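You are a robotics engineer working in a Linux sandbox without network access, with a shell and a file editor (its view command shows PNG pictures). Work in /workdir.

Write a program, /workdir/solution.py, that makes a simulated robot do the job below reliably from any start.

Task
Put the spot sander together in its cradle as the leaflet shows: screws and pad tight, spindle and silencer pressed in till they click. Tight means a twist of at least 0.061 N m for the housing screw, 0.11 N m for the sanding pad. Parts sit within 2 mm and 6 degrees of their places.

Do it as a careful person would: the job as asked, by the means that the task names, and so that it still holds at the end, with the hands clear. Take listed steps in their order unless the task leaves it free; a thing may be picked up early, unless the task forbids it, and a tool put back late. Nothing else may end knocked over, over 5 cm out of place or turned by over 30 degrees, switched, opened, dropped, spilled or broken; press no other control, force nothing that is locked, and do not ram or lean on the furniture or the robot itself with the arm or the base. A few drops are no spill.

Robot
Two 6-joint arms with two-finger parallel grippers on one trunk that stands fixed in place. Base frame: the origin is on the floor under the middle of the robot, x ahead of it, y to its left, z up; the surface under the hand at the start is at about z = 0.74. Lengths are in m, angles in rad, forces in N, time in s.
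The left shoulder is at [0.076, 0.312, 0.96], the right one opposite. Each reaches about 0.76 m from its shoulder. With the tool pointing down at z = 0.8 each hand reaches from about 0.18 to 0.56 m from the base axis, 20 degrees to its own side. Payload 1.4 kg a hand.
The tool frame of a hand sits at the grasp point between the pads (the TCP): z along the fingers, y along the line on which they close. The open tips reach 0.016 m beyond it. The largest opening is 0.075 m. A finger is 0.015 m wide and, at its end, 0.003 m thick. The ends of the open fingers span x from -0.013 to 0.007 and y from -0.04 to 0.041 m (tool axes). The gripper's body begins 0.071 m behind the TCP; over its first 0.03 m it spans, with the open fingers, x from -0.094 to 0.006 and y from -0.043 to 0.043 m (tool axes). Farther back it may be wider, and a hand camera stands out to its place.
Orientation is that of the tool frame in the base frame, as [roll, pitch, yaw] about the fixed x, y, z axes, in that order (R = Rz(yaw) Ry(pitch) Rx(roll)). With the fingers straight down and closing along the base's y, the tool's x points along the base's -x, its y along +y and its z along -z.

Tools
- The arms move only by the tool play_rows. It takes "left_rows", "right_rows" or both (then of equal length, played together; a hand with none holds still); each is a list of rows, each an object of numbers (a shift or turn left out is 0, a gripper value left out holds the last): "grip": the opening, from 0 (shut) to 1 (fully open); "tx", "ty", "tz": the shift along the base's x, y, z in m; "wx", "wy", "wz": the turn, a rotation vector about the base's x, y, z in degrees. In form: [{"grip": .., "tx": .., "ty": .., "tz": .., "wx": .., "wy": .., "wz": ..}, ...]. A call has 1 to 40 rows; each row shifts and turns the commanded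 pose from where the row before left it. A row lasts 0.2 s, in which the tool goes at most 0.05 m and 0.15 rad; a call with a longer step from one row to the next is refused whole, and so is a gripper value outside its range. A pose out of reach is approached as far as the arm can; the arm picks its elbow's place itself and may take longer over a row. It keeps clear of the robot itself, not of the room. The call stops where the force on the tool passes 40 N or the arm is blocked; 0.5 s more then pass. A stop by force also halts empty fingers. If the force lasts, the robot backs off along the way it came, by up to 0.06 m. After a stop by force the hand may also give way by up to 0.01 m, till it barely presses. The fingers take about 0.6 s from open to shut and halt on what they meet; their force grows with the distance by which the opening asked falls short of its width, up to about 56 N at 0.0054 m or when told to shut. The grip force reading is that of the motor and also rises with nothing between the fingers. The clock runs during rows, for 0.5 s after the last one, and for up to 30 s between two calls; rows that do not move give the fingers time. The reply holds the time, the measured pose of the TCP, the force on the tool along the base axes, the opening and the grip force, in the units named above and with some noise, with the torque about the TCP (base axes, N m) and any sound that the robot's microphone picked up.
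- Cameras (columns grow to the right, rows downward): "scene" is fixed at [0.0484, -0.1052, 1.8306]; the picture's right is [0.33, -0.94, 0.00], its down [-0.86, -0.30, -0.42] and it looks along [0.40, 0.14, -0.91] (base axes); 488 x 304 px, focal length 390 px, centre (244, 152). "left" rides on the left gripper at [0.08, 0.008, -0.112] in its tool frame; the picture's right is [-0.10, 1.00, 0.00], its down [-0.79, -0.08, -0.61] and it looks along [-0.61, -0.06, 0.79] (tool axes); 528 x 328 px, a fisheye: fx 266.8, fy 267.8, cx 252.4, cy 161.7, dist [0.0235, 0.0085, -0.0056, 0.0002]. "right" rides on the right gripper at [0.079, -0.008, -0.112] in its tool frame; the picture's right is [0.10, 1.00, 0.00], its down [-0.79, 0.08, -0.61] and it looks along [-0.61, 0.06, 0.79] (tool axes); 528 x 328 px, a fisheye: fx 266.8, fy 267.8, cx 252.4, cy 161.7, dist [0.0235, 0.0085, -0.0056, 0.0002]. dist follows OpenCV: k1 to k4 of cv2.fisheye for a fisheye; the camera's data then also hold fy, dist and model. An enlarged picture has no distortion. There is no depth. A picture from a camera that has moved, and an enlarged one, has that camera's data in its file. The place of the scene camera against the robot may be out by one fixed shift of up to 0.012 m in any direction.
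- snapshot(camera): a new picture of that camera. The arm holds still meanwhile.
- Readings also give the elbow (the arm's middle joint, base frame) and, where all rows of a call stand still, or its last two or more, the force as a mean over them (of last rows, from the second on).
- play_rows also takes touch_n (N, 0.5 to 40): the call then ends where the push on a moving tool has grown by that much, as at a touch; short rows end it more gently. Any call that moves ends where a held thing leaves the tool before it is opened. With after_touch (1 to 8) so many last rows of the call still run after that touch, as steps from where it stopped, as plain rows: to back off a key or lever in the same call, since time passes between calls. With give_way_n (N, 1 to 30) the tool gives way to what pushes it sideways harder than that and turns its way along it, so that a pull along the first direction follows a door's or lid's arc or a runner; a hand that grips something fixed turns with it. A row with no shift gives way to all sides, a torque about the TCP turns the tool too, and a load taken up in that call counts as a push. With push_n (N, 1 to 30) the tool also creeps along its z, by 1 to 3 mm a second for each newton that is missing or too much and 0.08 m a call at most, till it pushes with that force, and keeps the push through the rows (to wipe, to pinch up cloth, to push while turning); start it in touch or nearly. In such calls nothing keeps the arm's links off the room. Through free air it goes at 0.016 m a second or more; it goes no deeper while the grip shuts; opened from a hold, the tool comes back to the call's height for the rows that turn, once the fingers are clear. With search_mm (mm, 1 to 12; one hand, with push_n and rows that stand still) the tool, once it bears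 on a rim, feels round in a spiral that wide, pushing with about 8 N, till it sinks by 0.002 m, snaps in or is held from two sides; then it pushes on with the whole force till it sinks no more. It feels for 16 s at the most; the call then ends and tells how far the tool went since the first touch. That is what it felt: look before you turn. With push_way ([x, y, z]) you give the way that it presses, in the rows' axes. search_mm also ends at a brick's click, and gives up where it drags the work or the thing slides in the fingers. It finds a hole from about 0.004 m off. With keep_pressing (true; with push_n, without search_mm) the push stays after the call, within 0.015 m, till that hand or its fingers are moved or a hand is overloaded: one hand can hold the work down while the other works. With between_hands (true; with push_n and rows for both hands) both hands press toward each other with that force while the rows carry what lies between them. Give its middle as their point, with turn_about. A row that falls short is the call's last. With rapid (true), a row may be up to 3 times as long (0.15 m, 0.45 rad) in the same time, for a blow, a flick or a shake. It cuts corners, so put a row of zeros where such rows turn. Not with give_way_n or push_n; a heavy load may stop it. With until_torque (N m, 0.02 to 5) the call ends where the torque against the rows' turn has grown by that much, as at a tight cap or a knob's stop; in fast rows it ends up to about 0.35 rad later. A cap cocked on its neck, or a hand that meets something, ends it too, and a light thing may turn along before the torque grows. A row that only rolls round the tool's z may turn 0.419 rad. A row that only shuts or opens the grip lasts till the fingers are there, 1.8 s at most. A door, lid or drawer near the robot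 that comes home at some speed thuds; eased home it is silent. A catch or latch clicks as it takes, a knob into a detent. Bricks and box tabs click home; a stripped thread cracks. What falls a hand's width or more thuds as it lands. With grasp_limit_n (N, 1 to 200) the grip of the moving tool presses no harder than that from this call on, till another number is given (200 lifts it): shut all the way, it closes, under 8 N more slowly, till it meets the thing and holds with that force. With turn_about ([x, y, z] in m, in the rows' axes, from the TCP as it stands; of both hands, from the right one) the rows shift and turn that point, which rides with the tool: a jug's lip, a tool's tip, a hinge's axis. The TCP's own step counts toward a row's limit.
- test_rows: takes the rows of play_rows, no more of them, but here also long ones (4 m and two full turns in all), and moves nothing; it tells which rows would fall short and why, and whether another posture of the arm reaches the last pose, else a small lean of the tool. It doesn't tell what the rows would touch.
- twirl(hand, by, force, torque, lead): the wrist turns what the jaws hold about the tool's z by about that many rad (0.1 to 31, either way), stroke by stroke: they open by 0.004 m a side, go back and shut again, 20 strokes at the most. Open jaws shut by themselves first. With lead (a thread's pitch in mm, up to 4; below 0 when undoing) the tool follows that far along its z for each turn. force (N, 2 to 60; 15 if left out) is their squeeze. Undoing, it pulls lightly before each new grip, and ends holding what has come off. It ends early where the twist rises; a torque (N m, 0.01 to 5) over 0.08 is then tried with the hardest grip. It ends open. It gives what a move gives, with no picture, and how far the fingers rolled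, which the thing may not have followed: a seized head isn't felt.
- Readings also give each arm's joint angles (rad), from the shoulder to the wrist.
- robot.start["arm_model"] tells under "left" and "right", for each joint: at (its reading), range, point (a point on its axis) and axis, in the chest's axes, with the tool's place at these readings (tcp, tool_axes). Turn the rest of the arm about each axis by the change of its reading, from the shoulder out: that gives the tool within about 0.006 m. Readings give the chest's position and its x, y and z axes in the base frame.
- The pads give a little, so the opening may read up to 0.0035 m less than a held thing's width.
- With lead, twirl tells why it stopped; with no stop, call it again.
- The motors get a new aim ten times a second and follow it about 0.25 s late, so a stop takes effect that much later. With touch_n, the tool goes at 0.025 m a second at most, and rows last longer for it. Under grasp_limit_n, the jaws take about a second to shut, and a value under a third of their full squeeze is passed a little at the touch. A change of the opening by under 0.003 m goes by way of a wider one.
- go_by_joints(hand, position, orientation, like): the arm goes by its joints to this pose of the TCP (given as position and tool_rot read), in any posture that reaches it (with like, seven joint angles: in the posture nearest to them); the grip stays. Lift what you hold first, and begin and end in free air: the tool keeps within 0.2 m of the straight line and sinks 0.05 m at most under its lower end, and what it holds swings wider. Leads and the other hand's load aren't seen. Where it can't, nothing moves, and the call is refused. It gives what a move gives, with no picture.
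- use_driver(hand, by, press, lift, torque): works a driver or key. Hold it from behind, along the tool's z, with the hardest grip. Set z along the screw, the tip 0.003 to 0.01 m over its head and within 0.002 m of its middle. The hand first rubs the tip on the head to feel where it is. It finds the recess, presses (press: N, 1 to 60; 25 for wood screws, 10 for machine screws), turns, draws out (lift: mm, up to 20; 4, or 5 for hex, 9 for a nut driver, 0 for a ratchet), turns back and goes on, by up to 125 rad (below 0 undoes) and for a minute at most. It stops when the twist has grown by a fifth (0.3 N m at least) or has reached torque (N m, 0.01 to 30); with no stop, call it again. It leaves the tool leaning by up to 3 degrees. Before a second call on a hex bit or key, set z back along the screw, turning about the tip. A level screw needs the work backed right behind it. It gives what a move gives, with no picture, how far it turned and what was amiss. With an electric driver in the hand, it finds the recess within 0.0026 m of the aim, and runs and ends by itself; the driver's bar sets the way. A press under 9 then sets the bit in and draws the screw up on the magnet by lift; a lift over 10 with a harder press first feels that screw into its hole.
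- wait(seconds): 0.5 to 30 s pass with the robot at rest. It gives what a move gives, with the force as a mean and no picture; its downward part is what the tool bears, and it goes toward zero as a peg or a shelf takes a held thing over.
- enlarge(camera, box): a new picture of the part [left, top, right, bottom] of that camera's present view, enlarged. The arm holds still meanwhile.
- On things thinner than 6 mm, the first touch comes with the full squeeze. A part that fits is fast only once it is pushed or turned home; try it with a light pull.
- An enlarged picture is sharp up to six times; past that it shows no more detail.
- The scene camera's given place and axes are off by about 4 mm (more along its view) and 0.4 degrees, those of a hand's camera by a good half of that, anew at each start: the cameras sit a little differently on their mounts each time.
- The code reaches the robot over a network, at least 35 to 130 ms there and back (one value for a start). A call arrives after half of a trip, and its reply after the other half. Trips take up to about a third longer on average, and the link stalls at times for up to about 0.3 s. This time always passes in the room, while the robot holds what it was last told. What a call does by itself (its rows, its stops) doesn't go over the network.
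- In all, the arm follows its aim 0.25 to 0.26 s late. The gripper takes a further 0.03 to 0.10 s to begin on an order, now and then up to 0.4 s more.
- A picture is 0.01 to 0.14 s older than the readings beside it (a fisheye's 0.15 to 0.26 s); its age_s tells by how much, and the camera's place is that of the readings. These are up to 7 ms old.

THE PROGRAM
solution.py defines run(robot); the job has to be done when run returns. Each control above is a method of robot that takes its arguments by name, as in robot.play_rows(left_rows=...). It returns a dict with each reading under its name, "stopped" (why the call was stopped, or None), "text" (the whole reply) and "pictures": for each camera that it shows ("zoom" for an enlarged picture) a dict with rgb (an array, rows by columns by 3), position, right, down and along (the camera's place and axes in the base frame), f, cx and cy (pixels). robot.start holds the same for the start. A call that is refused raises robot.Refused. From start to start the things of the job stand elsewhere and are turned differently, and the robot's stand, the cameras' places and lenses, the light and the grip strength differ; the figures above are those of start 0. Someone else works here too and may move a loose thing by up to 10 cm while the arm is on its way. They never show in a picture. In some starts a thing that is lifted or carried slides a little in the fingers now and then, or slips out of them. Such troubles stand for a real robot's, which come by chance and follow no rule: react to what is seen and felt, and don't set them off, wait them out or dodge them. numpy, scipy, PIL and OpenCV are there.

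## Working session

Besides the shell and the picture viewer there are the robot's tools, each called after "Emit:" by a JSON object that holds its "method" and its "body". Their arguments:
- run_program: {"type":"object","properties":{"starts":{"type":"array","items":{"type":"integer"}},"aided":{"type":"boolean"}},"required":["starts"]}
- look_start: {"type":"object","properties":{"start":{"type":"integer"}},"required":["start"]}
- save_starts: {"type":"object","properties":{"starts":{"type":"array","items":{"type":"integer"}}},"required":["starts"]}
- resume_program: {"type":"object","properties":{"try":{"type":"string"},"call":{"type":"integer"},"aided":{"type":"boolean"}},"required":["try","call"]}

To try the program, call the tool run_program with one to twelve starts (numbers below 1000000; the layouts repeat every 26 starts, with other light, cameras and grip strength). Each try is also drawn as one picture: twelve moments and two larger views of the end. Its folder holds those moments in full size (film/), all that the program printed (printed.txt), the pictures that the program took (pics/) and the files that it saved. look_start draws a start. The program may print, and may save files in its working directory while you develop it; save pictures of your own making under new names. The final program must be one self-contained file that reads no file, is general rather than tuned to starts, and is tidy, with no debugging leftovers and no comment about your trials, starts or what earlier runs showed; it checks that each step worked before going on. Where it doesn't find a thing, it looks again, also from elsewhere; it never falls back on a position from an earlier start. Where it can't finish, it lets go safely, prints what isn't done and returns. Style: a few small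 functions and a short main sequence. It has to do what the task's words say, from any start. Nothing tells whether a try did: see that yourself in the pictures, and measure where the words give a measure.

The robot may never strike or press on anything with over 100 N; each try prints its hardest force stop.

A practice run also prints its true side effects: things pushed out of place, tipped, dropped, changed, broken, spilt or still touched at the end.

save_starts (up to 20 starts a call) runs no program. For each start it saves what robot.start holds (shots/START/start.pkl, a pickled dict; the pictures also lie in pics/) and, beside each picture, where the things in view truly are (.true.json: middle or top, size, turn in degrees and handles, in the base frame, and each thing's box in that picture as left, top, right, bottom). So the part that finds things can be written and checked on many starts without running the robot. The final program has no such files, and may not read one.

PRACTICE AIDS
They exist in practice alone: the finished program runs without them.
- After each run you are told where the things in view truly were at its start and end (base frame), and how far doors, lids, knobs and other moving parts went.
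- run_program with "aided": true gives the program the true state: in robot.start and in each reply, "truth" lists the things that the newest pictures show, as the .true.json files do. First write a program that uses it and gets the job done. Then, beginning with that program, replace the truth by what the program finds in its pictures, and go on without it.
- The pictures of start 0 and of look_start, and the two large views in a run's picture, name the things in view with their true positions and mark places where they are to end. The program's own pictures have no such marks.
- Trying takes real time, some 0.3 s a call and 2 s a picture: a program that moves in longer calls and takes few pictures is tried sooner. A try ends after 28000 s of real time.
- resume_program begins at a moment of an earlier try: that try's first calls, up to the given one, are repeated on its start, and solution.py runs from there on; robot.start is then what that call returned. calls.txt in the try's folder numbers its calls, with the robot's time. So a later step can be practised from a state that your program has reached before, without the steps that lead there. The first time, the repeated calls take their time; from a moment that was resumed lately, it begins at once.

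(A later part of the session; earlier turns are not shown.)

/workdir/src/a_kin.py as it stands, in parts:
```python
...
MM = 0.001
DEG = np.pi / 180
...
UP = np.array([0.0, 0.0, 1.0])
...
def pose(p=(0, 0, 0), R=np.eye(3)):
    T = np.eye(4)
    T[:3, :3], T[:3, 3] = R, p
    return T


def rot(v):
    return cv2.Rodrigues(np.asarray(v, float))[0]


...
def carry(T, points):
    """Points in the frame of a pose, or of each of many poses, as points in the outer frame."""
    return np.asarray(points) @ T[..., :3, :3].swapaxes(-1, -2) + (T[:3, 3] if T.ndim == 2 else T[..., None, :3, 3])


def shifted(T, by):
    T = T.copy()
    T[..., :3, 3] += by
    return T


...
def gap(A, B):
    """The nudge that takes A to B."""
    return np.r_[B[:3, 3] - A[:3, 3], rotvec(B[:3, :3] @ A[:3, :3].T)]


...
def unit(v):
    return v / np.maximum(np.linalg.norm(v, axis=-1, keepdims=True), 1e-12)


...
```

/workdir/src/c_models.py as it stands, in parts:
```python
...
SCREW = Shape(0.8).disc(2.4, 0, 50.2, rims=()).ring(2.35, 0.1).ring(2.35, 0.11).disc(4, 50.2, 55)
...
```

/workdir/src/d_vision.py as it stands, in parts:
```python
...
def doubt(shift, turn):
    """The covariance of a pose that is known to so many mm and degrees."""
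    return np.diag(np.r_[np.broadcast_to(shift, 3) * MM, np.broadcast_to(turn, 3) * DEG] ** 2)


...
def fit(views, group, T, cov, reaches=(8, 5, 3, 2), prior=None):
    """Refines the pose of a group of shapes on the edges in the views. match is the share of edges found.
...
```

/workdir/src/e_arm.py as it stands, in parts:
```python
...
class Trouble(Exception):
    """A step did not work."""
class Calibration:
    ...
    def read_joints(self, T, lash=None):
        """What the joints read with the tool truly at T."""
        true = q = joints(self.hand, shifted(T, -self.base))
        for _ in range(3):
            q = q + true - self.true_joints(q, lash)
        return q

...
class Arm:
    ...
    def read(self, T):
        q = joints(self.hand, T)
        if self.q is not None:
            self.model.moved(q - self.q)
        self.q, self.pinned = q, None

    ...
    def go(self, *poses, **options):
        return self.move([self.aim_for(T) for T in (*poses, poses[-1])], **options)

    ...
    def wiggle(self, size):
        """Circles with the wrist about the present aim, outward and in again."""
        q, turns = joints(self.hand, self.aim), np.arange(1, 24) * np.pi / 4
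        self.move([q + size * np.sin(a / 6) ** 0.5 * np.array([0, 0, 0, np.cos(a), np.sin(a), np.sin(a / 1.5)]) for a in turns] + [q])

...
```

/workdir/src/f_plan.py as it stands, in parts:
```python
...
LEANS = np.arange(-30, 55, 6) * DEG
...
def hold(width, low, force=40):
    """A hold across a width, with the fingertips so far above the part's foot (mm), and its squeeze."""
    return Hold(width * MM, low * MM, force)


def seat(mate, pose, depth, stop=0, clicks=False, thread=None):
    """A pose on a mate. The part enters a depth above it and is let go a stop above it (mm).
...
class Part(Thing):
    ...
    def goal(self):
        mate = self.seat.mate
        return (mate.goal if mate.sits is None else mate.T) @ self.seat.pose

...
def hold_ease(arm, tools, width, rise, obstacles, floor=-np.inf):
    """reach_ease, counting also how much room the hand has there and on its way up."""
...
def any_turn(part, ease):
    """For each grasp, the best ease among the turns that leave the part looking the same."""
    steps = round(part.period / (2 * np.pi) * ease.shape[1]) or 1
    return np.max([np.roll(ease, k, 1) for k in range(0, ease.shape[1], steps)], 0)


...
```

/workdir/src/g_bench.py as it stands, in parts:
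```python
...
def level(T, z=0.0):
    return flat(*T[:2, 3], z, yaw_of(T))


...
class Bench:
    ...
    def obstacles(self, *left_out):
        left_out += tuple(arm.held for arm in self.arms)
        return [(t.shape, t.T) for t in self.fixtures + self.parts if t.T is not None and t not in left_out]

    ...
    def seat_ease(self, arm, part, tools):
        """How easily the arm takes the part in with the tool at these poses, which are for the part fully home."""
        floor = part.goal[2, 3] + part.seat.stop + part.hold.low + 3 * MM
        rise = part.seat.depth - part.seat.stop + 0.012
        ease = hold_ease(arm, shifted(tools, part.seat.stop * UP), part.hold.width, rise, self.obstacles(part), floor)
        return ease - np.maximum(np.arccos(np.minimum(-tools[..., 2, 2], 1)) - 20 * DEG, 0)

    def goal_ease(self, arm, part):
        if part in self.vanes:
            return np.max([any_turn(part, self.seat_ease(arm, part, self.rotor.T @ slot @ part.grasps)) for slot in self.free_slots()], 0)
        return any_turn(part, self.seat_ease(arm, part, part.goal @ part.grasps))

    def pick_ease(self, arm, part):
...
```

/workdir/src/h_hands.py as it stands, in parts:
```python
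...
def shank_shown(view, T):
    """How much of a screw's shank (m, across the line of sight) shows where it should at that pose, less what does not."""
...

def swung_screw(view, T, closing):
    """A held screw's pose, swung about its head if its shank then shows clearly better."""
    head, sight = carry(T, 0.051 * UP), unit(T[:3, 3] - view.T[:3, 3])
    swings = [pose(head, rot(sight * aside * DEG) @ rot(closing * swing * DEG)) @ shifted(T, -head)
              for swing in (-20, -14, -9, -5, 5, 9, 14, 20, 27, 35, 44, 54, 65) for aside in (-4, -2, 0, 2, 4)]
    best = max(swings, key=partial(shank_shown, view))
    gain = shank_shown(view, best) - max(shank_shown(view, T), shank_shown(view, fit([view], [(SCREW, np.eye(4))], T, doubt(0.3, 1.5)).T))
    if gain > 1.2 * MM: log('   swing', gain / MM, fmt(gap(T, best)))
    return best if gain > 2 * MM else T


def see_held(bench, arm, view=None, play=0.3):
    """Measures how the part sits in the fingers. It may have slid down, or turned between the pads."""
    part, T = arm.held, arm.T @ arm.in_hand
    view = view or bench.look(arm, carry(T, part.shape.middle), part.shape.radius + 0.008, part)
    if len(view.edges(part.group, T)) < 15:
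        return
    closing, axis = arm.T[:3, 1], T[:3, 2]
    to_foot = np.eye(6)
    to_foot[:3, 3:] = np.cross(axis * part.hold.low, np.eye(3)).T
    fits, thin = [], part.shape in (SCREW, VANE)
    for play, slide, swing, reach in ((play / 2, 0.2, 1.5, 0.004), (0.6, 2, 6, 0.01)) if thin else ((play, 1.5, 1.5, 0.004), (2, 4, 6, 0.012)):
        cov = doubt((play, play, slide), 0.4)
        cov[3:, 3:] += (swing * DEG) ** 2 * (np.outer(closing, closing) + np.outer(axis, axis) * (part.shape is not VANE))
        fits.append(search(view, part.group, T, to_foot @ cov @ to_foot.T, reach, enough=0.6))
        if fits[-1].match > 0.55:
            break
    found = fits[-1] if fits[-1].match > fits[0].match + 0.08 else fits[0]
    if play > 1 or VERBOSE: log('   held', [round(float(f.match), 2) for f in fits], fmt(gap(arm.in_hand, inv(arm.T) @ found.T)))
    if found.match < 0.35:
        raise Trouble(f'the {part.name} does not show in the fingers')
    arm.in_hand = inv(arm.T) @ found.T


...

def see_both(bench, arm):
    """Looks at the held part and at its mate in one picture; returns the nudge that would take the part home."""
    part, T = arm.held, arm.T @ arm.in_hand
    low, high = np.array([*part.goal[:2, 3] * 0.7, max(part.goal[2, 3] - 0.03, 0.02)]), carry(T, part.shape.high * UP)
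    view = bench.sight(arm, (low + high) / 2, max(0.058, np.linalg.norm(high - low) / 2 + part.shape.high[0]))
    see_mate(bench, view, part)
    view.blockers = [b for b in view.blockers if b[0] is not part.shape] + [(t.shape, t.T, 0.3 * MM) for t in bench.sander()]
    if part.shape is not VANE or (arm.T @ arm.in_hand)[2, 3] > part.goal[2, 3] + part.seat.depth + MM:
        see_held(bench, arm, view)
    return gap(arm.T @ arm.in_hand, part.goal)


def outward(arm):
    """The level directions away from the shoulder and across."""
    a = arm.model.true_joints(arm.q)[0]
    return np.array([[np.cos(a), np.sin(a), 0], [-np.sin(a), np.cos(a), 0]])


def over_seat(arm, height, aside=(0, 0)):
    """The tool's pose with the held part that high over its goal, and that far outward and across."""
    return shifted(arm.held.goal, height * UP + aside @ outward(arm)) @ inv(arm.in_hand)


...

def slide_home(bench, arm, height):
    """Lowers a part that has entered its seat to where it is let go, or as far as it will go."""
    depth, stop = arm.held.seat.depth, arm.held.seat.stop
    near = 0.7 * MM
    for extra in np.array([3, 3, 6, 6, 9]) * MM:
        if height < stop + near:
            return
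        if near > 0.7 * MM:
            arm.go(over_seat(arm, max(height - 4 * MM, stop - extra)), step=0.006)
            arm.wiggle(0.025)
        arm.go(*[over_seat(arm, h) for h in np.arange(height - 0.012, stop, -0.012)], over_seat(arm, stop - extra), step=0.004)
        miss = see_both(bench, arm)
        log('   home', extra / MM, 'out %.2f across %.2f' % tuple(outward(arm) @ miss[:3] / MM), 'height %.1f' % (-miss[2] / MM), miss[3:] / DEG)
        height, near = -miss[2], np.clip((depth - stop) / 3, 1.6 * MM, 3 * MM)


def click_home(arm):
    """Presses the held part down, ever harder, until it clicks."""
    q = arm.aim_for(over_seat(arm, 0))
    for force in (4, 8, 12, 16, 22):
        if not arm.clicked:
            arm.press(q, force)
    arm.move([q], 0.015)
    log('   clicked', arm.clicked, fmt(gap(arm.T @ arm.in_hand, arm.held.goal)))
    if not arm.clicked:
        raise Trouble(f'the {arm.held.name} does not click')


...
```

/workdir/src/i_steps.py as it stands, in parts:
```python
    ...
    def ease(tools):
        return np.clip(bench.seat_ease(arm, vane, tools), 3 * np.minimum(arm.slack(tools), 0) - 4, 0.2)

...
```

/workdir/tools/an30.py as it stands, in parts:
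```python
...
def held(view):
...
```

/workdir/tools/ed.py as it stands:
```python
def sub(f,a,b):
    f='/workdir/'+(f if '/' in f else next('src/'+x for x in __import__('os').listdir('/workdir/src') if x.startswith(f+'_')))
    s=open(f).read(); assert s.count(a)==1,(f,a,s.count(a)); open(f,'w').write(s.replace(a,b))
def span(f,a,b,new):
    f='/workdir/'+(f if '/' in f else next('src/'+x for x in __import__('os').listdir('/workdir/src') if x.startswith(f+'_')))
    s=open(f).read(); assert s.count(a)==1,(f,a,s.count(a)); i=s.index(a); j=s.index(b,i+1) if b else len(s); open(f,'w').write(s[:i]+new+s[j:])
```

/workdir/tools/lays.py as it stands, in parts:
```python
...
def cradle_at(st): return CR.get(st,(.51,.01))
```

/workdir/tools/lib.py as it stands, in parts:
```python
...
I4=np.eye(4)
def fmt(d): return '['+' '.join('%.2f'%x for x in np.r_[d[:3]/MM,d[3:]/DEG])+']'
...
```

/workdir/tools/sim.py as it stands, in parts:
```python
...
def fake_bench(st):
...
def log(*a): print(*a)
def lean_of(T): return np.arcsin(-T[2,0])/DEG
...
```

```bash
cd /workdir && cat src/f_plan.py; cat tools/dev.py; cat tools/x9.py tools/x10.py tools/x11.py; cat tools/mk.sh; ls runs | tail -5
```

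```text
# ---------------------------------------------------------------- parts, and the ways to hold them

LEANS = np.arange(-30, 55, 6) * DEG
HEADINGS = np.arange(0, 360, 4) * DEG


Hold = namedtuple('Hold', 'width low force')
Seat = namedtuple('Seat', 'mate pose depth stop clicks thread')
Thread = namedtuple('Thread', 'rest turns opening light hard press slide torque')
Rack = namedtuple('Rack', 'thing pose')


def hold(width, low, force=40):
    """A hold across a width, with the fingertips so far above the part's foot (mm), and its squeeze."""
    return Hold(width * MM, low * MM, force)


def seat(mate, pose, depth, stop=0, clicks=False, thread=None):
    """A pose on a mate. The part enters a depth above it and is let go a stop above it (mm).

    On a thread it rests that high (m) at first, and so many turns with a light grip (N) run it down. A hard grip that
    bears down on it (N) then slides so far round it (rad), and last tests the torque.
    """
    return Seat(mate, pose, depth * MM, stop * MM, clicks, thread)


def lying(tilt, middle, height):
    """The rest of a long part that lies tilted that much, with the point that far up its axis at that height (mm)."""
    return pose(height * MM * UP, rot((0, tilt * DEG, 0))) @ flat(0, 0, -middle * MM)


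def grasps_for(low, leans=LEANS, headings=HEADINGS, inset=0):
    """Tool poses in a part's frame, by lean and heading; the part's axis crosses the pads near their lowest corner."""
    def grasp(heading, lean):
        aside = 2.8 * MM * np.clip(lean / (25 * DEG), -1, 1)
        height = low + (5 * MM - abs(aside)) * abs(np.sin(lean))
        return tool(height * UP, heading, lean) @ flat(-0.55 * MM - aside, 0, inset - 0.016)
    return np.array([[grasp(heading, lean) for heading in headings] for lean in leans])


class Thing:
    """Something on the bench; it has a place once it has been found. It looks the same after a turn by its period
    (0 if round), and may lie on the table in any of its rests."""

    def __init__(self, name, shape, period=0, place=None, rack=None, rests=(np.eye(4),)):
        self.name, self.shape, self.period, self.rests = name, shape, period * DEG, rests
        self.place, self.rack, self.home, self.sits = place, rack, rack, None
        self.group = [(shape, np.eye(4))]

    @property
    def T(self):
        if self.sits is not None:
            return self.seat.mate.T @ self.sits
        if self.rack:
            return None if self.rack.thing.T is None else self.rack.thing.T @ self.rack.pose
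        return self.place

    goal = T


class Part(Thing):
    """A part of the sander. It lies loose or stands in a rack, until it sits on its mate; its weight is in N."""

    def __init__(self, name, shape, period, weight, hold, seat, play=(0.3, 0.5), rack=None, rests=(np.eye(4),), **ways):
        super().__init__(name, shape, period, None, rack, rests)
        self.weight, self.hold, self.seat = weight, hold, seat
        self.turns_left = seat.thread.turns if seat.thread else 0
        self.play = doubt((play[0], play[0], 0.1), (0.1, 0.1, play[1]))
        self.grasps = grasps_for(hold.low, **ways) if hold else None

    @property
    def goal(self):
        mate = self.seat.mate
        return (mate.goal if mate.sits is None else mate.T) @ self.seat.pose

    def seats(self):
        """The poses on its mate that are as good as each other."""
        return np.array([self.seat.pose @ flat(yaw=a) for a in np.arange(0, 6.28, self.period or 4 * DEG)])

    def balls(self):
        """Balls that fill its round or boxed outline."""
        balls = []
        for s in self.shape.solids:
            r, z0, z1 = s[2:] if s.ndim == 1 else (self.shape.high[0], self.shape.low[2], self.shape.high[2])
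            size = min(r, (z1 - z0) / 2, 4 * MM)
            for z in np.linspace(z0 + size, z1 - size, int((z1 - z0) / 0.008) + 1):
                for ring in {r - size, (r - size) / 2}:
                    balls += [(*polar(ring, a), z, size) for a in np.linspace(0, 360, int(ring / MM) + 1, endpoint=False)]
        return np.array(balls)


def clearance(poses, balls, obstacles, most=0.02, floor=-np.inf):
    """For each tool pose, how far the balls stay from the obstacles, up to `most`."""
    points, found = carry(poses, balls[:, :3]), np.full(len(poses), most)
    low, high = points.min(1), points.max(1)
    for shape, T in obstacles:
        corners = carry(T, np.array(np.meshgrid(*zip(shape.low, shape.high))).reshape(3, -1).T)
        a, b = corners.min(0) - most, corners.max(0) + most
        if ((low < b + 0.04) & (high > a - 0.04)).all(1).any():
            i, j = np.nonzero(((points > a - balls[:, 3:]) & (points < b + balls[:, 3:])).all(2))
            np.minimum.at(found, i, shape.distance(carry(inv(T), points[i, j]), floor - T[2, 3]) - balls[j, 3])
    return found


def reach_ease(arm, tools, rise):
    """How easily the arm takes these tool poses, and the same a rise higher; minus infinity if it can't."""
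    room = np.minimum(arm.slack(tools), arm.slack(shifted(tools, rise * UP)) + 0.02)
    q = arm.model.read_joints(tools)
    camera = carry(tools, [arm.lens[:3, 3]])[..., 0, 2]
    lean = np.arcsin(np.clip(-tools[..., 2, 0], -1, 1))
    roll = np.abs(tools[..., 2, 1])
    ease = np.minimum(room, 0.2) / 0.2 - 0.7 * np.abs(lean - 12 * DEG) - 0.1 * np.abs(q[..., 5]) - roll
    return np.where((room > 0.04) & (camera > 0.022) & (roll < 0.45), ease - 30 * np.maximum(0.035 - camera, 0), -np.inf)


def hold_ease(arm, tools, width, rise, obstacles, floor=-np.inf):
    """reach_ease, counting also how much room the hand has there and on its way up."""
    ease = reach_ease(arm, tools, rise)
    tips = np.vstack([TIP_CORNERS + [0, side * (width + OPENING) / 2, 0] for side in (-1, 1)])
    ease[carry(tools, tips)[..., 2].min(-1) < 0] = -np.inf
    able, balls = ease > -np.inf, hand_balls(width + OPENING)
    if able.any():
        room = np.min([clearance(shifted(tools[able], up * UP), hand_balls(w), obstacles, 7 * MM, floor)
                       for up, w in ((0, width), (0, width + OPENING), (0.015, width + OPENING), (0.035, width + OPENING))], 0)
        over_table = carry(tools[able], balls[:, :3])[..., 2] - balls[:, 3] - 0.15 * (0.016 - balls[:, 2]).clip(0, 0.08)
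        room = np.minimum(room, over_table[:, balls[:, 2] < -0.01].min(1))
        ease[able] += np.where(room > 0.3 * MM, 1.5 * np.sqrt(np.maximum(room, 0) / (7 * MM)) - 1.5, -np.inf)
    return ease


OPENING = 9 * MM


def any_turn(part, ease):
    """For each grasp, the best ease among the turns that leave the part looking the same."""
    steps = round(part.period / (2 * np.pi) * ease.shape[1]) or 1
    return np.max([np.roll(ease, k, 1) for k in range(0, ease.shape[1], steps)], 0)


def both(a, b):
    return np.minimum(a, b) + 0.2 * np.maximum(np.maximum(a, b), -9)


# ---------------------------------------------------------------- ways through the air

def raised(arm, T, height):
    """T lifted to that height, and leant outward or drawn inward as far as the wrist or the elbow demands."""
    a, T = arm.bearing(T[:3, 3]), shifted(T, (height - T[2, 3]) * UP)
    inward = -np.array([np.cos(a), np.sin(a), 0])
    way = np.r_[0, 0, 0, 4 * np.cross(UP, inward)] if arm.model.read_joints(T)[3] > 1.35 else np.r_[inward, 0, 0, 0]
    poses = np.array([nudged(T, k * way) for k in np.arange(0, 0.2, 0.004)])
    return poses[np.argmax(np.minimum(arm.slack(poses), 0.05))]


def climb(arm, T, height):
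    return [raised(arm, T, z) for z in np.linspace(T[2, 3], height, max(int((height - T[2, 3]) / 0.02 + 1.9), 0))[1:]]


def route(arm, goal, balls, obstacles):
    """The lowest way to the goal that keeps clear: the poses of its climb, and those of its descent."""
    best = (-np.inf, [], [goal])
    for height in (0, 0.07, 0.1, 0.13, 0.16, 0.19, 0.23):
        up, down = climb(arm, arm.T, height), climb(arm, goal, height)[::-1] + [goal]
        q = joints(arm.hand, shifted(np.array([arm.T] + up + down), -arm.model.base))
        poses = shifted(np.array([T for a, b in zip(q, q[1:]) for T in sweep(arm.hand, a, b, 0.012)]), arm.model.base)
        poses = np.array([arm.T, *poses])
        room = clearance(poses, balls, obstacles)
        room = np.minimum(room, (carry(poses, balls[:, :3])[..., 2] - balls[:, 3]).min(1))
        gone = np.r_[0, np.cumsum(np.linalg.norm(np.diff(poses[:, :3, 3], axis=0), axis=1))]
        need = np.minimum(np.minimum(room[0] + 0.12 * gone, room[-1] + 0.12 * (gone[-1] - gone)) - 2.5 * MM, 0.015)
        best = max(best, ((room - need).min() - 0.002 * height, up, down), key=lambda way: way[0])
        if (room >= need).all():
            return up, down
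    return best[1:]


# ---- development only
import pickle,time,os,base64,zlib,traceback
np.set_printoptions(precision=2,suppress=True,linewidth=200)
DATA=[];I4=np.eye(4);VERBOSE=False
LOG=open('log.txt','w');T0=time.time()
class Rec:
    n=0;truth={};last=None;t=0
    def __init__(s,r): s.r=r;s.start=r.start;s.Refused=r.Refused;s.see(r.start)
    def see(s,r):
        if r.get('truth'): Rec.truth=r['truth']
        Rec.t=r.get('time_s',Rec.t)
    def __getattr__(s,k):
        f=getattr(s.r,k)
        def g(**kw):
            if time.time()-T0>LIMIT: raise TimeoutError('watchdog')
            r=f(**kw);Rec.n+=1;s.see(r);Rec.last=r
            t=r.get('text','')
            odd=[l for l in t.split('\n') if l and not l.startswith(('stops so far','time_s','left_','right_','left joints allow','right joints allow','chest','truth','{','['))]
            if k not in('enlarge','snapshot') and odd: log('  !',' | '.join(odd)[:420])
            return r
        return g
def log(*a): LOG.write(f'{Rec.n} '+' '.join(str(round(float(x),2)) if isinstance(x,(float,np.floating)) else str(x) for x in a)+'\n');LOG.flush()
def fmt(d): return '['+' '.join('%.1f'%x for x in np.r_[d[:3]/MM,d[3:]/DEG])+']'
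def fp(T): return fmt(gap(I4,T))
def draw(view,items,name):
    im=view.rgb.copy()
    for group,T in items:
        s=view.edges(group,T)
        if len(s)<1: continue
        uv,n,sg=view.project(s,T);o,c=view.nearest_edges(uv,n,sg,2)
        for p,oo in zip(uv,o): cv2.circle(im,(int(p[0]*16),int(p[1]*16)),12,(0,255,0) if abs(oo)<1 else (255,0,255),-1,cv2.LINE_AA,4)
    cv2.putText(im,f'{Rec.n} {name}',(3,14),0,.5,(255,255,0),1)
    cv2.imwrite(f'o{Rec.n:04d}_{name}.jpg',im[...,::-1],[1,88])
_search=search
def search(view,group,T,*a,**k):
    f=_search(view,group,T,*a,**k)
    if getattr(view,'quiet',0): return f
    name=next((n for n,v in globals().items() if v is group[0][0]),'fingers')
    draw(view,[(group,f.T)],name)
    if f.match<.6 or VERBOSE: log('   see',name,f.match,f.count,fmt(gap(T,f.T)))
    return f
def origin(robot):
    if not robot.start.get('truth'): return None
    o=max((x['centre'] for x in robot.start['truth'] if x['name']=='housing screw'),key=lambda c:c[1])
    return np.array([o[0]+.025,o[1]+.2,.74])
def truths(b,*names):
    if getattr(b,'C',None) is None: return
    for x in Rec.truth:
        p=(np.array(x['centre'])-b.C)*1e3
        if np.hypot(*p[:2])<80 and any(n.split()[-1] in x['name'] for n in names): log('   TRUE',x['name'],p.round(),x['yaw'],x['tilt'])
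TRUE_NAMES={'bronze plate':'bronze end plate','rotor':'slotted rotor','cylinder':'motor cylinder','grey plate':'grey end plate','housing':'motor housing','first bearing':'ball bearing','second bearing':'ball bearing','spindle':'sander spindle'}
def errors(b,tr):
    o=[]
    for p in b.parts:
        if p.name in TRUE_NAMES and p.T is not None:
            c=carry(p.T,p.shape.middle);xs=[x for x in tr if x['name']==TRUE_NAMES[p.name]]
            if not xs: o.append(f'{p.name[:5]} notruth');continue
            x=min(xs,key=lambda x:np.linalg.norm((x['centre']-b.C-c)[:2]));d=(x['centre']-b.C-c)*1e3
            a=wrap((x['yaw']+(0 if p is b.rotor else 90))*DEG-yaw_of(p.T),p.period)/DEG if p.period else wrap((x['yaw']-90)*DEG-np.arctan2(p.T[1,2],p.T[0,2]))/DEG if p is b.spindle else 0
            o.append(f'{p.name[:5]} {d[0]:.0f},{d[1]:.0f},{a:.0f}')
    for r,t in zip(b.racks,((60,240),(-25,-300),(80,-290))):
        if r.T is not None: d=t-r.T[:2,3]*1e3;o.append(f'{r.name[:4]}R {d[0]:.0f},{d[1]:.0f},{yaw_of(r.T)/DEG:.0f}')
    log('ERRORS',' | '.join(o))
def save(b,name,k):
    th=b.fixtures+b.parts;ix=lambda t:next(i for i,x in enumerate(th) if x is t);rk=lambda r:r and (ix(r.thing),r.pose)
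    st=dict(C=b.C,n=Rec.n,k=k,busy=b.arms.index(b.busy),arms=[{**{k:v for k,v in a.__dict__.items() if k not in('robot','model','held')},'model':a.model.__dict__,'held':ix(a.held) if a.held else None} for a in b.arms],things=[dict(place=p.place,sits=p.sits,pose=p.seat.pose if p in b.parts else None,rack=rk(p.rack)) for p in th])
    pickle.dump(st,open(f's_{Rec.n:04d}_{k:02d}_{name}.pkl','wb'));log('== saved',k,name,'real',round(time.time()-T0),'sim',Rec.t)
def restore(robot):
    st=pickle.loads(zlib.decompress(base64.b64decode(STATE)));init=Arm.__init__
    def bare(s,robot,hand,base): s.robot=robot;s.hand=hand;s.model=Calibration(hand,base)
    Arm.__init__=bare;b=Bench(robot);Arm.__init__=init;b.C=st['C'];Rec.n=st['n'];th=b.fixtures+b.parts;b.busy=b.arms[st['busy']]
    for a,d in zip(b.arms,st['arms']):
        a.model.__dict__.update(d.pop('model'));a.__dict__.update(d)
        if a.held is not None: a.held=th[a.held]
    for p,d in zip(th,st['things']):
        p.place,p.sits,p.rack=d['place'],d['sits'],d['rack'] and Rack(th[d['rack'][0]],d['rack'][1])
        if d['pose'] is not None: p.seat=p.seat._replace(pose=d['pose'])
    return b,st['k']+1
STATE=None;LAST=99;LIMIT=4500
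def before(b,k): pass
def skip(st,k): return False
GO_ON=True
def trace(): return ' | '.join(l.strip() for l in traceback.format_exc().split('\n') if l.startswith('  File') or l[:1].strip())[-420:]
def job(robot):
    if STATE: b,first=restore(robot)
    else: b,first=Bench(robot),0;b.C=origin(robot)
    steps=steps_of(b)
    for k in range(first,min(len(steps),LAST+1)):
        if skip(start_no(robot),k): continue
        try:
            log('=====',k,steps[k][0]);before(b,k);steps[k][1]()
            if k==0 and b.C is not None: errors(b,robot.start['truth'])
            if k: truths(b,steps[k][0])
            save(b,steps[k][0].split()[-1],k)
        except TimeoutError: raise
        except Exception as t:
            log('FAILED',k,t,'' if isinstance(t,Trouble) else trace());print('failed:',k,t)
            if k<5 or k in (10,12,19,21) or not GO_ON: break
            clear_hands(b)
    clear_hands(b)
_from_above=from_above
def from_above(*a,**k):
    v=_from_above(*a,**k);cv2.imwrite(f'top{Rec.n:04d}.png',v.rgb[...,::-1]);DATA.append(('top',Rec.n,v.T.copy(),v.f,v.centre,a[1]));v.quiet=True
    return v
def lean_of(T): return np.arcsin(-T[2,0])/DEG
def head_of(T): return np.arctan2(-T[0,1],T[1,1])/DEG
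def start_no(robot): return int(os.getcwd().split('start')[-1].split('_')[0])
def guarded(f):
    def run(robot):
        robot=Rec(robot)
        try: f(robot)
        except Exception: log(trace())
        log('END real',round(time.time()-T0),'cpu',round(time.process_time()),'sim',Rec.t);pickle.dump(DATA,open('data.pkl','wb'))
    return run
_correct=Calibration.correct
def correct(s,q,camera,seen,known,cov):
    DATA.append(('learn',s.hand,Rec.n,q.copy(),s.lash.copy(),camera.copy(),seen.T,seen.cov,seen.match,known.copy(),cov,s.x.copy()))
    return _correct(s,q,camera,seen,known,cov)
Calibration.correct=correct
run=guarded(job)
TRIES=5;LIMIT=6000
def before(b,k):
    global TRIES,VERBOSE
    if k>=21: TRIES=3;VERBOSE=True
run=guarded(job)
TRIES=5;LIMIT=6300
B=[None]
def before(b,k):
    global TRIES
    B[0]=b
    if k>=21: TRIES=3
def yaw_now(part):
    b=B[0]
    if b.C is None: return ''
    xs=[x for x in Rec.truth if x['name']==('sanding pad' if part.shape is PAD else 'housing screw')]
    x=min(xs,key=lambda x:np.linalg.norm((x['centre']-b.C-part.goal[:3,3])[:2]),default=None)
    return x and f"YAW {x['yaw']} z {(x['centre'][2]-.74)*1e3:.1f}"
_quick,_firm,_height=quick_stroke,firm_stroke,height_of
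def quick_stroke(arm,part,poses):
    r=_quick(arm,part,poses)
    if part.turns_left<1.5 or part.turns_left>6: log('      q',yaw_now(part),'left',part.turns_left)
    return r
def height_of(bench,arm,part):
    r=_height(bench,arm,part);log('      h',yaw_now(part));return r
def firm_stroke(arm,part,poses,test):
    if part.shape is SCREW:
        v=([2,7,16,17,9,12,14,15,4,8,10,19].index(start_no(None))+B[0].screws.index(part))%4
        part.seat=part.seat._replace(thread=part.seat.thread._replace(press=(5,0,5,9)[v]));log('      variant',v)
        if v==2: return _slow(arm,part,poses,test)
    return _firm(arm,part,poses,test)
def _slow(arm,part,poses,test):
    if test: return _firm(arm,part,poses,test)
    stopped=arm.move([q+arm.strain(q,-5*UP) for q in arm.aims_along(poses)[[*range(1,len(poses)),-1]]])
    log('   hard',turn_so_far(arm,poses)/DEG,test,stopped[30:60],'w %.1f'%(arm.width*1e3))
    return turn_so_far(arm,poses),False
TRIES=4;LIMIT=1100;LAST=5;VERBOSE=False
def skip(start,k): return 0<k<5 and start not in (22,25)
_steps=steps_of
def steps_of(b):
    s=_steps(b);n=start_no(None)
    part=b.grey if n==21 else b.spindle
    def step():
        fetch(b,part);set_down(b,b.busy);return True
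    s[5]=('trying '+part.name,lambda:persist(b,part,step))
    return s
#!/bin/bash
cd /workdir; cat src/[a-y]_*.py tools/dev.py "$@" > solution.py; python3 -c "compile(open('solution.py').read(),'s','exec')"
029_start55
029_start58
029_start67
029_start71
029_start73
```

```bash
cd /workdir && sed -n 110,216p src/d_vision.py; cat tools/an32.py; cat tools/ed.py; ls runs/029_start73
```

```text
FAINT_EDGE, CLEAR_EDGE, BORDER = 0.035, 0.12, 200


def best_shifts(view, group, T, reach, count=1):
    """The shifts in the picture, up to reach pixels, that lay most of the group's edges on edges, each after its score."""
    reach = min(reach, 260)
    samples = view.edges(group, T, -reach / 2)
    if len(samples) < 10:
        return [(0, np.zeros(2))]
    uv, normal, _ = view.project(samples[::1 + len(samples) // 500], T)
    r, maps = int(reach / 2) + 1, view.edge_maps()
    bins = np.round(np.arctan2(normal[:, 1], normal[:, 0]) * 8 / np.pi).astype(int) % 8
    score = np.zeros((2 * r + 1, 2 * r + 1), np.float32)
    for (x, y), k in zip(np.round(uv / 2 - 0.25).astype(int) + BORDER, bins):
        score += maps[k][y - r:y + r + 1, x - r:x + r + 1]
    peaks = np.argwhere(score == cv2.dilate(score, np.ones((7, 7))))
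    peaks = peaks[np.argsort(-score[tuple(peaks.T)])[:count]]
    return [(score[y, x] / len(uv), 2.0 * np.array([x - r, y - r])) for y, x in peaks]


def swung(view, T, shift):
    """T turned about the camera so that it moves by that shift in the picture."""
    eye = view.T[:3, 3]
    at = np.clip(view.pixels(T[:3, 3]), 0, view.size)
    a, b = unit(view.rays([at, at + shift]))
    R = rot(np.cross(a, b))
    return pose(eye + R @ (T[:3, 3] - eye), R @ T[:3, :3])


def doubt(shift, turn):
    """The covariance of a pose that is known to so many mm and degrees."""
    return np.diag(np.r_[np.broadcast_to(shift, 3) * MM, np.broadcast_to(turn, 3) * DEG] ** 2)


Fit = namedtuple('Fit', 'T cov match count')


def fit(views, group, T, cov, reaches=(8, 5, 3, 2), prior=None):
    """Refines the pose of a group of shapes on the edges in the views. match is the share of edges found.

    A seventh unknown, the group's size, keeps a small thing's distance from being trusted too much.
    """
    prior, stiffness = T if prior is None else prior, block_diag(np.linalg.inv(cov), 1)
    H, hits = stiffness, np.zeros(0)
    size = max((shape.high - shape.low)[:2].min() for shape, _ in group)
    for k, reach in enumerate(reaches):
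        if k in (0, len(reaches) - 2):
            seen = [(view, view.edges(group, T)) for view in views]
            seen = [(view, samples) for view, samples in seen if len(samples) > 3]
        if not seen:
            break
        rows, offsets, clarity = [], [], []
        for view, samples in seen:
            uv, normal, signed = view.project(samples, T)
            offset, clear = view.nearest_edges(uv, normal, signed, reach)
            X = carry(T, samples[:, 0])
            p = carry(inv(view.T), X)
            pull = np.c_[normal, -(normal * p[:, :2]).sum(1) / p[:, 2]] * view.f / p[:, 2:] @ view.T[:3, :3].T
            rows.append(np.c_[pull, np.cross(X - T[:3, 3], pull)])
            offsets.append(offset)
            clarity.append(clear)
        J, offset, clarity = np.vstack(rows), np.concatenate(offsets), np.concatenate(clarity)
        J = np.c_[J, J[:, :3] @ (T[:3, 3] - views[0].T[:3, 3]) * SIZE_NOISE / size]
        d, home = np.zeros(7), np.r_[gap(T, prior), 0]
        for width in (1.0, 0.6, 0.4, 0.35):
            w = clarity / (1 + ((offset - J @ d) / (width * reach)) ** 2) ** 2 / EDGE_NOISE ** 2
            H = J.T @ (J * w[:, None]) + stiffness
            d = np.linalg.solve(H, J.T @ (w * offset) + stiffness @ home)
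        hits = np.exp(-0.5 * (offset - J @ d) ** 2) * np.minimum(clarity * 2, 1)
        T = nudged(T, d[:6])
    return Fit(T, np.linalg.inv(H)[:6, :6], hits.sum() / max(len(hits), 12), len(hits))


EDGE_NOISE, SIZE_NOISE = 1.5, 0.12 * MM


def best_turn(view, group, T, period):
    """T turned about its own z to where the group's holes, slots and marks show best."""
    def score(turned):
        samples = marks[~view.blocked(carry(turned, marks[:, 0]), view.blockers)]
        if len(samples) == 0:
            return 0
        offset, clarity = view.nearest_edges(*view.project(samples, turned), 4)
        return (clarity * np.exp(-0.5 * (offset / 2.5) ** 2)).sum() / (len(samples) + 0.2 * len(marks))
    shape = group[0][0]
    marks = np.stack([shape.points, shape.tangents, shape.dark], 1)
    marks = marks[shape.dark.any(1) & (np.hypot(*shape.points[:, :2].T) > 7.5 * MM)]
    return max((T @ flat(yaw=a) for a in np.arange(0, period, 1.5 * DEG)), key=score)


def search(view, group, T, cov, reach, period=0, enough=0.8):
    """The best fit of a group within reach (m) of T, at any turn if it has a period."""
    best, plain = None, view
    if group[0][0] is VANE:
        view = view.by_redness()
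    for _, shift in best_shifts(view, group, T, reach * view.f / np.linalg.norm(T[:3, 3] - view.T[:3, 3]), 6):
        start = pose(swung(view, T, shift)[:3, 3], T[:3, :3])
        found = fit([view], group, start, cov, (12, 8, 5, 3, 2), T)
        for _ in range(2 if period else 0):
            found = fit([view], group, best_turn(view, group, found.T, period), cov, (8, 5, 3, 2))
        if best is None or found.match > best.match:
            best = found
        if best.match > enough:
            break
    return best if view is plain else best._replace(T=fit([plain], group, best.T, doubt(0.3, 0.3), (3, 2)).T)
src=open('/workdir/tools/an30.py').read().split("if __name__")[0];exec(src.replace('SHANK =','SHANK2 ='))
from lays import cradle_at
L=[];log=lambda *a:L.append(a)
G=[(CRADLE,I4),(HEAD,I4),(HOUSING,at(0,0,38))]
def red(v): 
    c=v.rgb.astype(int);return ((c[...,1]>c[...,0]+12)&(c[...,2]>c[...,0]+12)).mean()
run=sys.argv[1];n0=int(run.split('start')[1]);C=np.array([*cradle_at(n0%26),.74])
fs=sorted(glob.glob(f'/workdir/runs/{run}/pics/*_zoom.png'),key=lambda f:int(os.path.basename(f).split('_')[0]))
off=None;out=[];cnt=0
for f in fs[len(fs)//3:]:
    v=view_of(f)
    if red(v)<.05: continue
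    ft=max((search(v,fingers(0.0068),v.T@inv(M[h]),doubt(4,0.5),0.008,enough=.7) for h in M),key=lambda f:f.match)
    if ft.match<.7: continue
    bl=v.blockers=[(s,ft.T@a,1.2*MM) for s,a in fingers(.0068)]
    s=search(v,G,flat(*C) if off is None else off,doubt(20,5),0.035 if off is None else .015,enough=.6)
    if s.match<.5: off=None;continue
    off=s.T;v.blockers=bl+[(g,s.T@a,.3*MM) for g,a in G]
    p=carry(ft.T,np.array([3,0,16])*MM);T=pose(p-0.0496*s.T[:3,2],s.T[:3,:3]);c=ft.T[:3,1]
    if len(v.edges([(SCREW,I4)],T))<15: continue
    cov=doubt(1.5,.4);cov[3:,3:]+=(3*DEG)**2*np.outer(c,c)
    r=search(v,[(SCREW,I4)],T,cov,0.004,enough=.6);T=r.T
    if r.match<.35: continue
    t0=time.process_time();L.clear();B=swung_screw(v,T,c);cnt+=1;tt=time.process_time()-t0
    if L: out.append(f"{os.path.basename(f).split('_')[0]}:g{L[0][1]:.1f} {L[0][2]}")
print(run,cnt,'cpu %.2f'%tt,' '.join(out))
def sub(f,a,b):
    f='/workdir/'+(f if '/' in f else next('src/'+x for x in __import__('os').listdir('/workdir/src') if x.startswith(f+'_')))
    s=open(f).read(); assert s.count(a)==1,(f,a,s.count(a)); open(f,'w').write(s.replace(a,b))
def span(f,a,b,new):
    f='/workdir/'+(f if '/' in f else next('src/'+x for x in __import__('os').listdir('/workdir/src') if x.startswith(f+'_')))
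    s=open(f).read(); assert s.count(a)==1,(f,a,s.count(a)); i=s.index(a); j=s.index(b,i+1) if b else len(s); open(f,'w').write(s[:i]+new+s[j:])
calls.txt
film
film.png
pics
printed.txt
solution.py
```

```bash
cd /workdir && python3 - <<'E'
exec(open('/workdir/tools/ed.py').read())
span('h','def swung_screw','def see_held','''def swung_screw(view, found, closing):
    """The fit of a held screw, swung about its head if its shank then shows clearly better."""
    T, group = found.T, [(SCREW, np.eye(4))]
    head, sight = carry(T, 0.051 * UP), unit(T[:3, 3] - view.T[:3, 3])
    swings = [pose(head, rot(sight * aside * DEG) @ rot(closing * swing * DEG)) @ shifted(T, -head)
              for swing in (-20, -14, -9, -5, 5, 9, 14, 20, 27, 35, 44, 54, 65) for aside in (-4, -2, 0, 2, 4)]
    best = max(swings, key=partial(shank_shown, view))
    gain = shank_shown(view, best) - max(shank_shown(view, T), shank_shown(view, fit([view], group, T, doubt(0.3, 1.5)).T))
    if gain > 1.2 * MM: log('   swing', gain / MM, fmt(gap(T, best)))
    return fit([view], group, best, doubt(0.5, 2), (5, 3, 2)) if gain > 1.7 * MM else found


''')
sub('h','''else fits[0]
    if play > 1''','''else fits[0]
    if part.shape is SCREW:
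        found = swung_screw(view, found, closing)
    if play > 1''')
span('h','def slide_home','def click_home','''def slide_home(bench, arm, height, near=0.7 * MM):
    """Lowers a part that has entered its seat to near where it is let go, or as far as it will go."""
    depth, stop = arm.held.seat.depth, arm.held.seat.stop
    for extra in np.array([3, 3, 6, 6, 9]) * MM:
        if height < stop + near:
            return
        if near > 0.7 * MM:
            arm.go(over_seat(arm, max(height - 4 * MM, stop - extra)), step=0.006)
            arm.wiggle(0.025)
        arm.go(*[over_seat(arm, h) for h in np.arange(height - 0.012, stop, -0.012)], over_seat(arm, stop - extra), step=0.004)
        miss = see_both(bench, arm)
        log('   home', extra / MM, 'out %.2f across %.2f' % tuple(outward(arm) @ miss[:3] / MM), 'height %.1f' % (-miss[2] / MM), miss[3:] / DEG)
        height, near = -miss[2], np.clip((depth - stop) / 3, 1.6 * MM, 3 * MM)
        if arm.held.shape is SCREW and (height > depth - MM or np.hypot(*miss[:2]) > 4 * MM + 0.15 * (depth - height)):
            raise Trouble('the screw has missed its hole')


''')
sub('i','''        see_both(bench, arm)


def stroke_for''','''        slide_home(bench, arm, -see_both(bench, arm)[2], 3 * MM)


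def stroke_for''')
sub('g','''        return any_turn(part, self.seat_ease(arm, part, part.goal @ part.grasps))
''','''        ease = any_turn(part, self.seat_ease(arm, part, part.goal @ part.grasps))
        if part in self.screws:  # A screw may set itself less steeply in the fingers than planned.
            ease[1:] = np.clip(ease[:-1], ease[1:] - 0.6, ease[1:])
        return ease
''')
E
cat tools/sim.py tools/ld.py tools/lays.py | head -90; grep -h "home\|rotor off" runs/025_start*/log.txt 2>/dev/null | head -0; ls runs | cut -d_ -f1 | uniq -c
```

```text
exec(open('/workdir/tools/lib.py').read())
from lays import *
class Fake:
    def __init__(s,st): s.start=pickle.load(open(f'/workdir/shots/{st}/start.pkl','rb'))
def fake_bench(st):
    C=np.array([*cradle_at(st),.74]);b=Bench(Fake(st));b.centre_on(C-AHEAD);k=0
    for r,t in zip(b.racks,((60,240),(-25,-300),(80,-290))): r.place=at(*t,0)
    find_leaflet(b)
    nm={'bronze end plate':b.bronze,'slotted rotor':b.rotor,'motor cylinder':b.cylinder,'grey end plate':b.grey,'motor housing':b.housing}
    for x in layout(st):
        p=np.array(x['centre'])-C
        if x['name'] in nm: nm[x['name']].place=flat(p[0],p[1],0,(x['yaw']+(0 if 'rotor' in x['name'] else 90))*DEG)
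        if x['name']=='ball bearing': b.bearings[k].place=flat(p[0],p[1]);k+=1
        if x['name']=='sander spindle': b.spindle.place=flat(*p,(x['yaw']-90)*DEG)@pose(R=rot((0,76.2*DEG,0)))@flat(0,0,-.038)
    return b
VERBOSE=False
def fp(T): return fmt(gap(I4,T))
def log(*a): print(*a)
def lean_of(T): return np.arcsin(-T[2,0])/DEG
def head_of(T): return np.arctan2(-T[0,1],T[1,1])/DEG
exec(open('/workdir/tools/sim.py').read())
import glob
def load(run,k):
    st=pickle.load(open(sorted(glob.glob(f'/workdir/runs/{run}/s_*_{k:02d}_*.pkl'))[0],'rb'));n=int(run.split('start')[1])
    b=Bench(Fake(n));th=b.fixtures+b.parts;b.C=st['C']
    for a,d in zip(b.arms,st['arms']):
        a.model.__dict__.update(d.pop('model'));a.__dict__.update(d)
        if a.held is not None: a.held=th[a.held]
    for p,d in zip(th,st['things']):
        p.place,p.sits,p.rack=d['place'],d['sits'],d['rack'] and Rack(th[d['rack'][0]],d['rack'][1])
        if d['pose'] is not None: p.seat=p.seat._replace(pose=d['pose'])
    return b
import json,glob,numpy as np
def layout(st):
    out=[]
    for f in sorted(glob.glob(f'/workdir/shots/{st}/pics/*.true.json')):
        for x in json.load(open(f))['things']:
            if not any(y['name']==x['name'] and np.allclose(y['centre'],x['centre']) for y in out): out.append(x)
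    return out
CR={21:(.51,-.09),22:(.51,-.04),24:(.51,-.04),6:(.51,-.09),15:(.51,-.09),1:(.51,-.04),4:(.51,-.04),8:(.51,-.04),14:(.51,-.04),5:(.51,.06),7:(.51,.11),19:(.46,-.14)}
def cradle_at(st): return CR.get(st,(.51,.01))
      1 002
      1 003
      4 004
      2 005
      2 006
      1 007
      2 008
      3 009
      2 010
      2 011
      1 012
      2 013
      2 014
      2 015
      2 016
      5 017
      9 018
     12 019
     12 020
      8 021
     12 022
     12 023
     12 024
     12 025
     12 026
      6 028
     12 029
```

```bash
cd /workdir && cat > tools/an33.py <<'E'
exec(open('/workdir/tools/sim.py').read())
def windows(bench,part,n):
    out=[];obstacles,tools=bench.obstacles(part),level(part.goal,part.goal[2,3])@part.grasps
    for arm in bench.arms:
        ease=hold_ease(arm,tools,part.hold.width,0.02,obstacles,part.goal[2,3]+part.hold.low+3*MM)
        ease[np.abs(arm.model.read_joints(tools)[...,5])>=1.7]=-np.inf
        w=np.min([np.roll(ease,k,1) for k in range(n)],0)
        out.append(arm.hand[0]+' '+' '.join(f'{LEANS[i]/DEG:.0f}:{w[i].max():.1f}' for i in range(len(LEANS)) if w[i].max()>-1))
    return ' | '.join(out)
for st in (0,5,7,19,21,22):
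    b=fake_bench(st)
    for p in b.parts[1:-3]: p.sits,p.rack=p.seat.pose,None
    for s in b.screws:
        arm,g=stroke_for(b,s)
        print(st,cradle_at(st),fmt(gap(I4,s.goal))[:14],arm.hand,len(g)*4,'lean %.0f'%lean_of(g[0]),'||',windows(b,s,15))
E
time python3 tools/an33.py; grep -h "screw down screw" runs/028*/log.txt runs/025*/log.txt | awk '{print $6,$7,$9}' | sort | uniq -c
```

```text
leaflet 0.39621922 [169.00 -50.00 0.00 0.00 0.00 -0.86]
0 (0.51, 0.01) [0.00 32.80 31 left 116 lean 30 || l 24:-0.2 30:0.0 36:0.2 42:0.3 48:0.3 54:0.3 | r 
0 (0.51, 0.01) [-28.41 -16.40 right 164 lean 30 || l 30:-0.1 36:0.1 42:0.1 48:0.2 54:0.2 | r 18:-0.1 24:0.0 30:0.2 36:0.3 42:0.4 48:0.4 54:0.4
0 (0.51, 0.01) [28.41 -16.40  left 52 lean 30 || l  | r 
leaflet 0.35650313 [178.00 -25.00 0.00 0.00 0.00 0.00]
5 (0.51, 0.06) [0.00 32.80 31 left 120 lean 30 || l 6:-0.8 18:-0.2 24:-0.1 30:0.1 36:0.2 42:0.3 48:0.2 54:0.2 | r 
5 (0.51, 0.06) [-28.41 -16.40 left 120 lean 30 || l 6:-0.5 18:-0.1 24:0.0 30:0.2 36:0.3 42:0.3 48:0.3 54:0.3 | r 24:0.0 30:0.2 36:0.4 42:0.4 48:0.4 54:0.4
5 (0.51, 0.06) [28.41 -16.40  left 80 lean 24 || l 24:-0.0 | r 
leaflet 0.38376743 [194.00 -34.50 0.00 0.00 0.00 3.72]
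7 (0.51, 0.11) [0.00 32.80 31 left 100 lean 6 || l 0:-0.8 6:-0.2 18:-0.2 24:-0.1 30:0.0 36:0.1 42:0.2 48:0.2 54:0.1 | r 
7 (0.51, 0.11) [-28.41 -16.40 left 120 lean 30 || l 0:-0.2 6:-0.2 18:-0.1 24:0.0 30:0.2 36:0.3 42:0.3 48:0.3 54:0.3 | r 30:0.1 36:0.4 42:0.4 48:0.4 54:0.4
7 (0.51, 0.11) [28.41 -16.40  left 80 lean 18 || l 18:0.3 24:-0.0 | r 
leaflet 0.2999153 [203.00 25.00 0.00 0.00 0.00 9.74]
19 (0.46, -0.14) [0.00 32.80 31 right 128 lean 0 || l 30:-0.2 36:0.1 42:0.2 48:0.3 54:0.3 | r -6:0.4 0:0.5 6:0.5 12:0.5 18:0.3 24:-0.0 30:-0.3 36:-0.1 42:-0.1 48:-0.2 54:-0.2
19 (0.46, -0.14) [-28.41 -16.40 right 168 lean 30 || l 36:-0.1 42:-0.0 48:-0.0 54:-0.0 | r 18:-0.1 24:0.0 30:0.2 36:0.4 42:0.4 48:0.4 54:0.4
19 (0.46, -0.14) [28.41 -16.40  right 152 lean 6 || l  | r -6:0.1 0:0.5 6:0.5 12:0.5 18:0.3 24:-0.0 30:-0.3 36:-0.3
leaflet 0.33442414 [190.50 103.00 0.00 0.00 0.00 6.02]
21 (0.51, -0.09) [0.00 32.80 31 left 100 lean 36 || l 30:-0.2 36:0.0 42:0.1 48:0.2 54:0.2 | r 12:0.1 18:0.0 24:-0.2 30:-0.3 36:-0.1 42:-0.1 48:-0.2 54:-0.2
21 (0.51, -0.09) [-28.41 -16.40 right 168 lean 30 || l 30:-0.5 36:-0.1 42:-0.0 48:-0.0 54:-0.0 | r 18:-0.1 24:0.0 30:0.2 36:0.3 42:0.4 48:0.4 54:0.4
21 (0.51, -0.09) [28.41 -16.40  right 76 lean 18 || l  | r 18:0.1 24:-0.1 30:-0.8 36:-0.5 42:-0.5 48:-0.7
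leaflet 0.3484376 [181.00 0.00 0.00 0.00 0.00 0.72]
22 (0.51, -0.04) [0.00 32.80 31 left 104 lean 30 || l 30:-0.2 36:0.1 42:0.2 48:0.2 54:0.2 | r 
22 (0.51, -0.04) [-28.41 -16.40 right 168 lean 30 || l 30:-0.2 36:-0.0 42:0.0 48:0.1 54:0.0 | r 18:-0.1 24:0.0 30:0.2 36:0.3 42:0.4 48:0.4 54:0.4
22 (0.51, -0.04) [28.41 -16.40  right 48 lean 24 || l  | r 
      1 left 100 30.0
      1 left 104 30.0
      1 left 108 30.0
      1 left 112 30.0
      1 left 116 30.0
      3 left 120 30.0
      2 left 124 30.0
      2 left 44 24.0
      1 left 52 24.0
      2 left 52 30.0
      1 left 64 18.0
      1 left 64 24.0
      1 left 92 6.0
      2 right 156 30.0
      1 right 160 30.0
      1 right 164 30.0
      6 right 168 30.0
      1 right 52 24.0
      1 right 52 36.0
      1 right 56 30.0
      2 right 76 12.0
      1 right 80 12.0
      1 right 96 12.0
real	0m18.672s
user	0m21.705s
sys	0m0.609s
```

```bash
cd /workdir && grep -n "^BEARING\|^SCREW\b\|^SHANK\|^TIP_CORNERS" -A1 src/*.py | head -20; for f in runs/02[2345]_start*/log.txt; do awk -v F=$(basename $(dirname $f)) '/=====/{on=($0~/bearing/); if(on) printf "\n%s %s:",F,$6} on&&/tips/{printf " t%.1f",$3} on&&/TROUBLE/{printf " [%s %s %s]",$(NF-3),$(NF-2),$(NF-1)} on&&/width/{printf " w%.1f",$3}' $f; done | awk 'NF>2' | head -90
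```

```text
src/c_models.py:83:BEARING = Shape(1).disc(13.8, 0, 8).bore(6.56, 0, 8, rims=(0, 1)).ring(11.83, 8, dark=1).ring(8.55, 8, dark=-1)
src/c_models.py-84-BRONZE_PLATE = pinned_shape(8).bore(9.5, 0, 8)
--
src/c_models.py:89:SCREW = Shape(0.8).disc(2.4, 0, 50.2, rims=()).ring(2.35, 0.1).ring(2.35, 0.11).disc(4, 50.2, 55)
src/c_models.py:90:SHANK = Shape(0.8).disc(2.4, 0, 44, rims=())
src/c_models.py-91-SPINDLE = Shape().disc(6.09, 4, 60.3, rims=()).disc(4, 0, 4, rims=(), wall=False).disc(19.8, 60.3, 75.9, rims=(0,))
--
src/c_models.py:141:TIP_CORNERS = np.array([(-4.5, 0, 16), (5.6, 0, 16)]) * MM
src/c_models.py-142-PALM_BALLS = np.array([(x, y, -68, 12) for x in range(0, -91, -15) for y in range(-48, 49, 16)]
022_start0 first: w26.1 [missed the first]
022_start1 first: w26.1
022_start11 first: w26.1
022_start16 first: w26.9
022_start17 first: w26.3
022_start19 first: w26.5
022_start2 first: w26.3
022_start3 first: w26.8
022_start4 first: w27.0 w26.2
022_start5 first: [not where it] w25.9
022_start6 first: w26.9
022_start7 first: w26.2
023_start0 first: w26.0
023_start1 first: w26.1
023_start10 first: w26.7
023_start10 second: w25.9
023_start11 first: w26.1
023_start19 first: w26.7
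023_start19 second: w25.9
023_start2 first: w26.3
023_start2 second: w26.1 [does not go] w26.1
023_start3 first: w26.0
023_start3 second: [missed the second] w26.0
023_start4 first: w27.0
023_start4 second: w25.8 [does not go] w26.2 [does not go] w26.2
023_start5 first: w26.3
023_start5 second: w25.9
023_start6 first: w26.5
023_start6 second: w26.5
023_start7 first: w26.5
023_start7 second: w25.8 w25.8
023_start8 first: w26.2
023_start8 second: w26.0
024_start0 first: w26.0
024_start0 second: w26.0
024_start1 first: w26.1
024_start1 second: w25.9
024_start11 first: w26.1
024_start11 second: w26.1 [does not go] w26.7
024_start13 first: w26.2
024_start13 second: w25.8
024_start16 first: w26.5
024_start16 second: w26.7
024_start17 first: w26.8
024_start17 second: w26.3 [does not go] w26.3 [does not go] w26.3
024_start18 first: w26.6 [does not go] w26.6
024_start18 second: w26.0
024_start3 first: w26.0
024_start3 second: [missed the second] w26.0
024_start5 first: w26.3
024_start5 second: w26.6
024_start6 first: w26.5
024_start6 second: w26.9 [does not go] w26.5
024_start7 first: w25.8
024_start7 second: w25.8 w26.2
025_start10 first: w26.7 w26.7
025_start10 second: w26.2
025_start12 first: w25.9 w25.9
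025_start12 second: w26.2 w26.7
025_start14 first: w26.0
025_start14 second: w25.8
025_start15 first: w26.1
025_start15 second: w25.7
025_start16 first: [not where it] w26.9
025_start16 second: w26.7 w26.9
025_start17 first: w26.5
025_start17 second: w26.0
025_start19 first: w26.7
025_start2 first: w26.1
025_start2 second: w26.1 w26.3 w26.3 [does not go] w26.3 w26.3 w26.3 [does not go] w26.3 w26.5 w26.6 [does not go] w26.6
025_start4 first: w27.0 w25.8
025_start4 second: w26.2 w26.2 w26.6
025_start7 first: w25.8
025_start7 second: w25.8 w25.8
025_start8 first: w26.0
025_start8 second: w26.7
025_start9 first: w26.5 [out of the] w26.0
025_start9 second: w26.0
```

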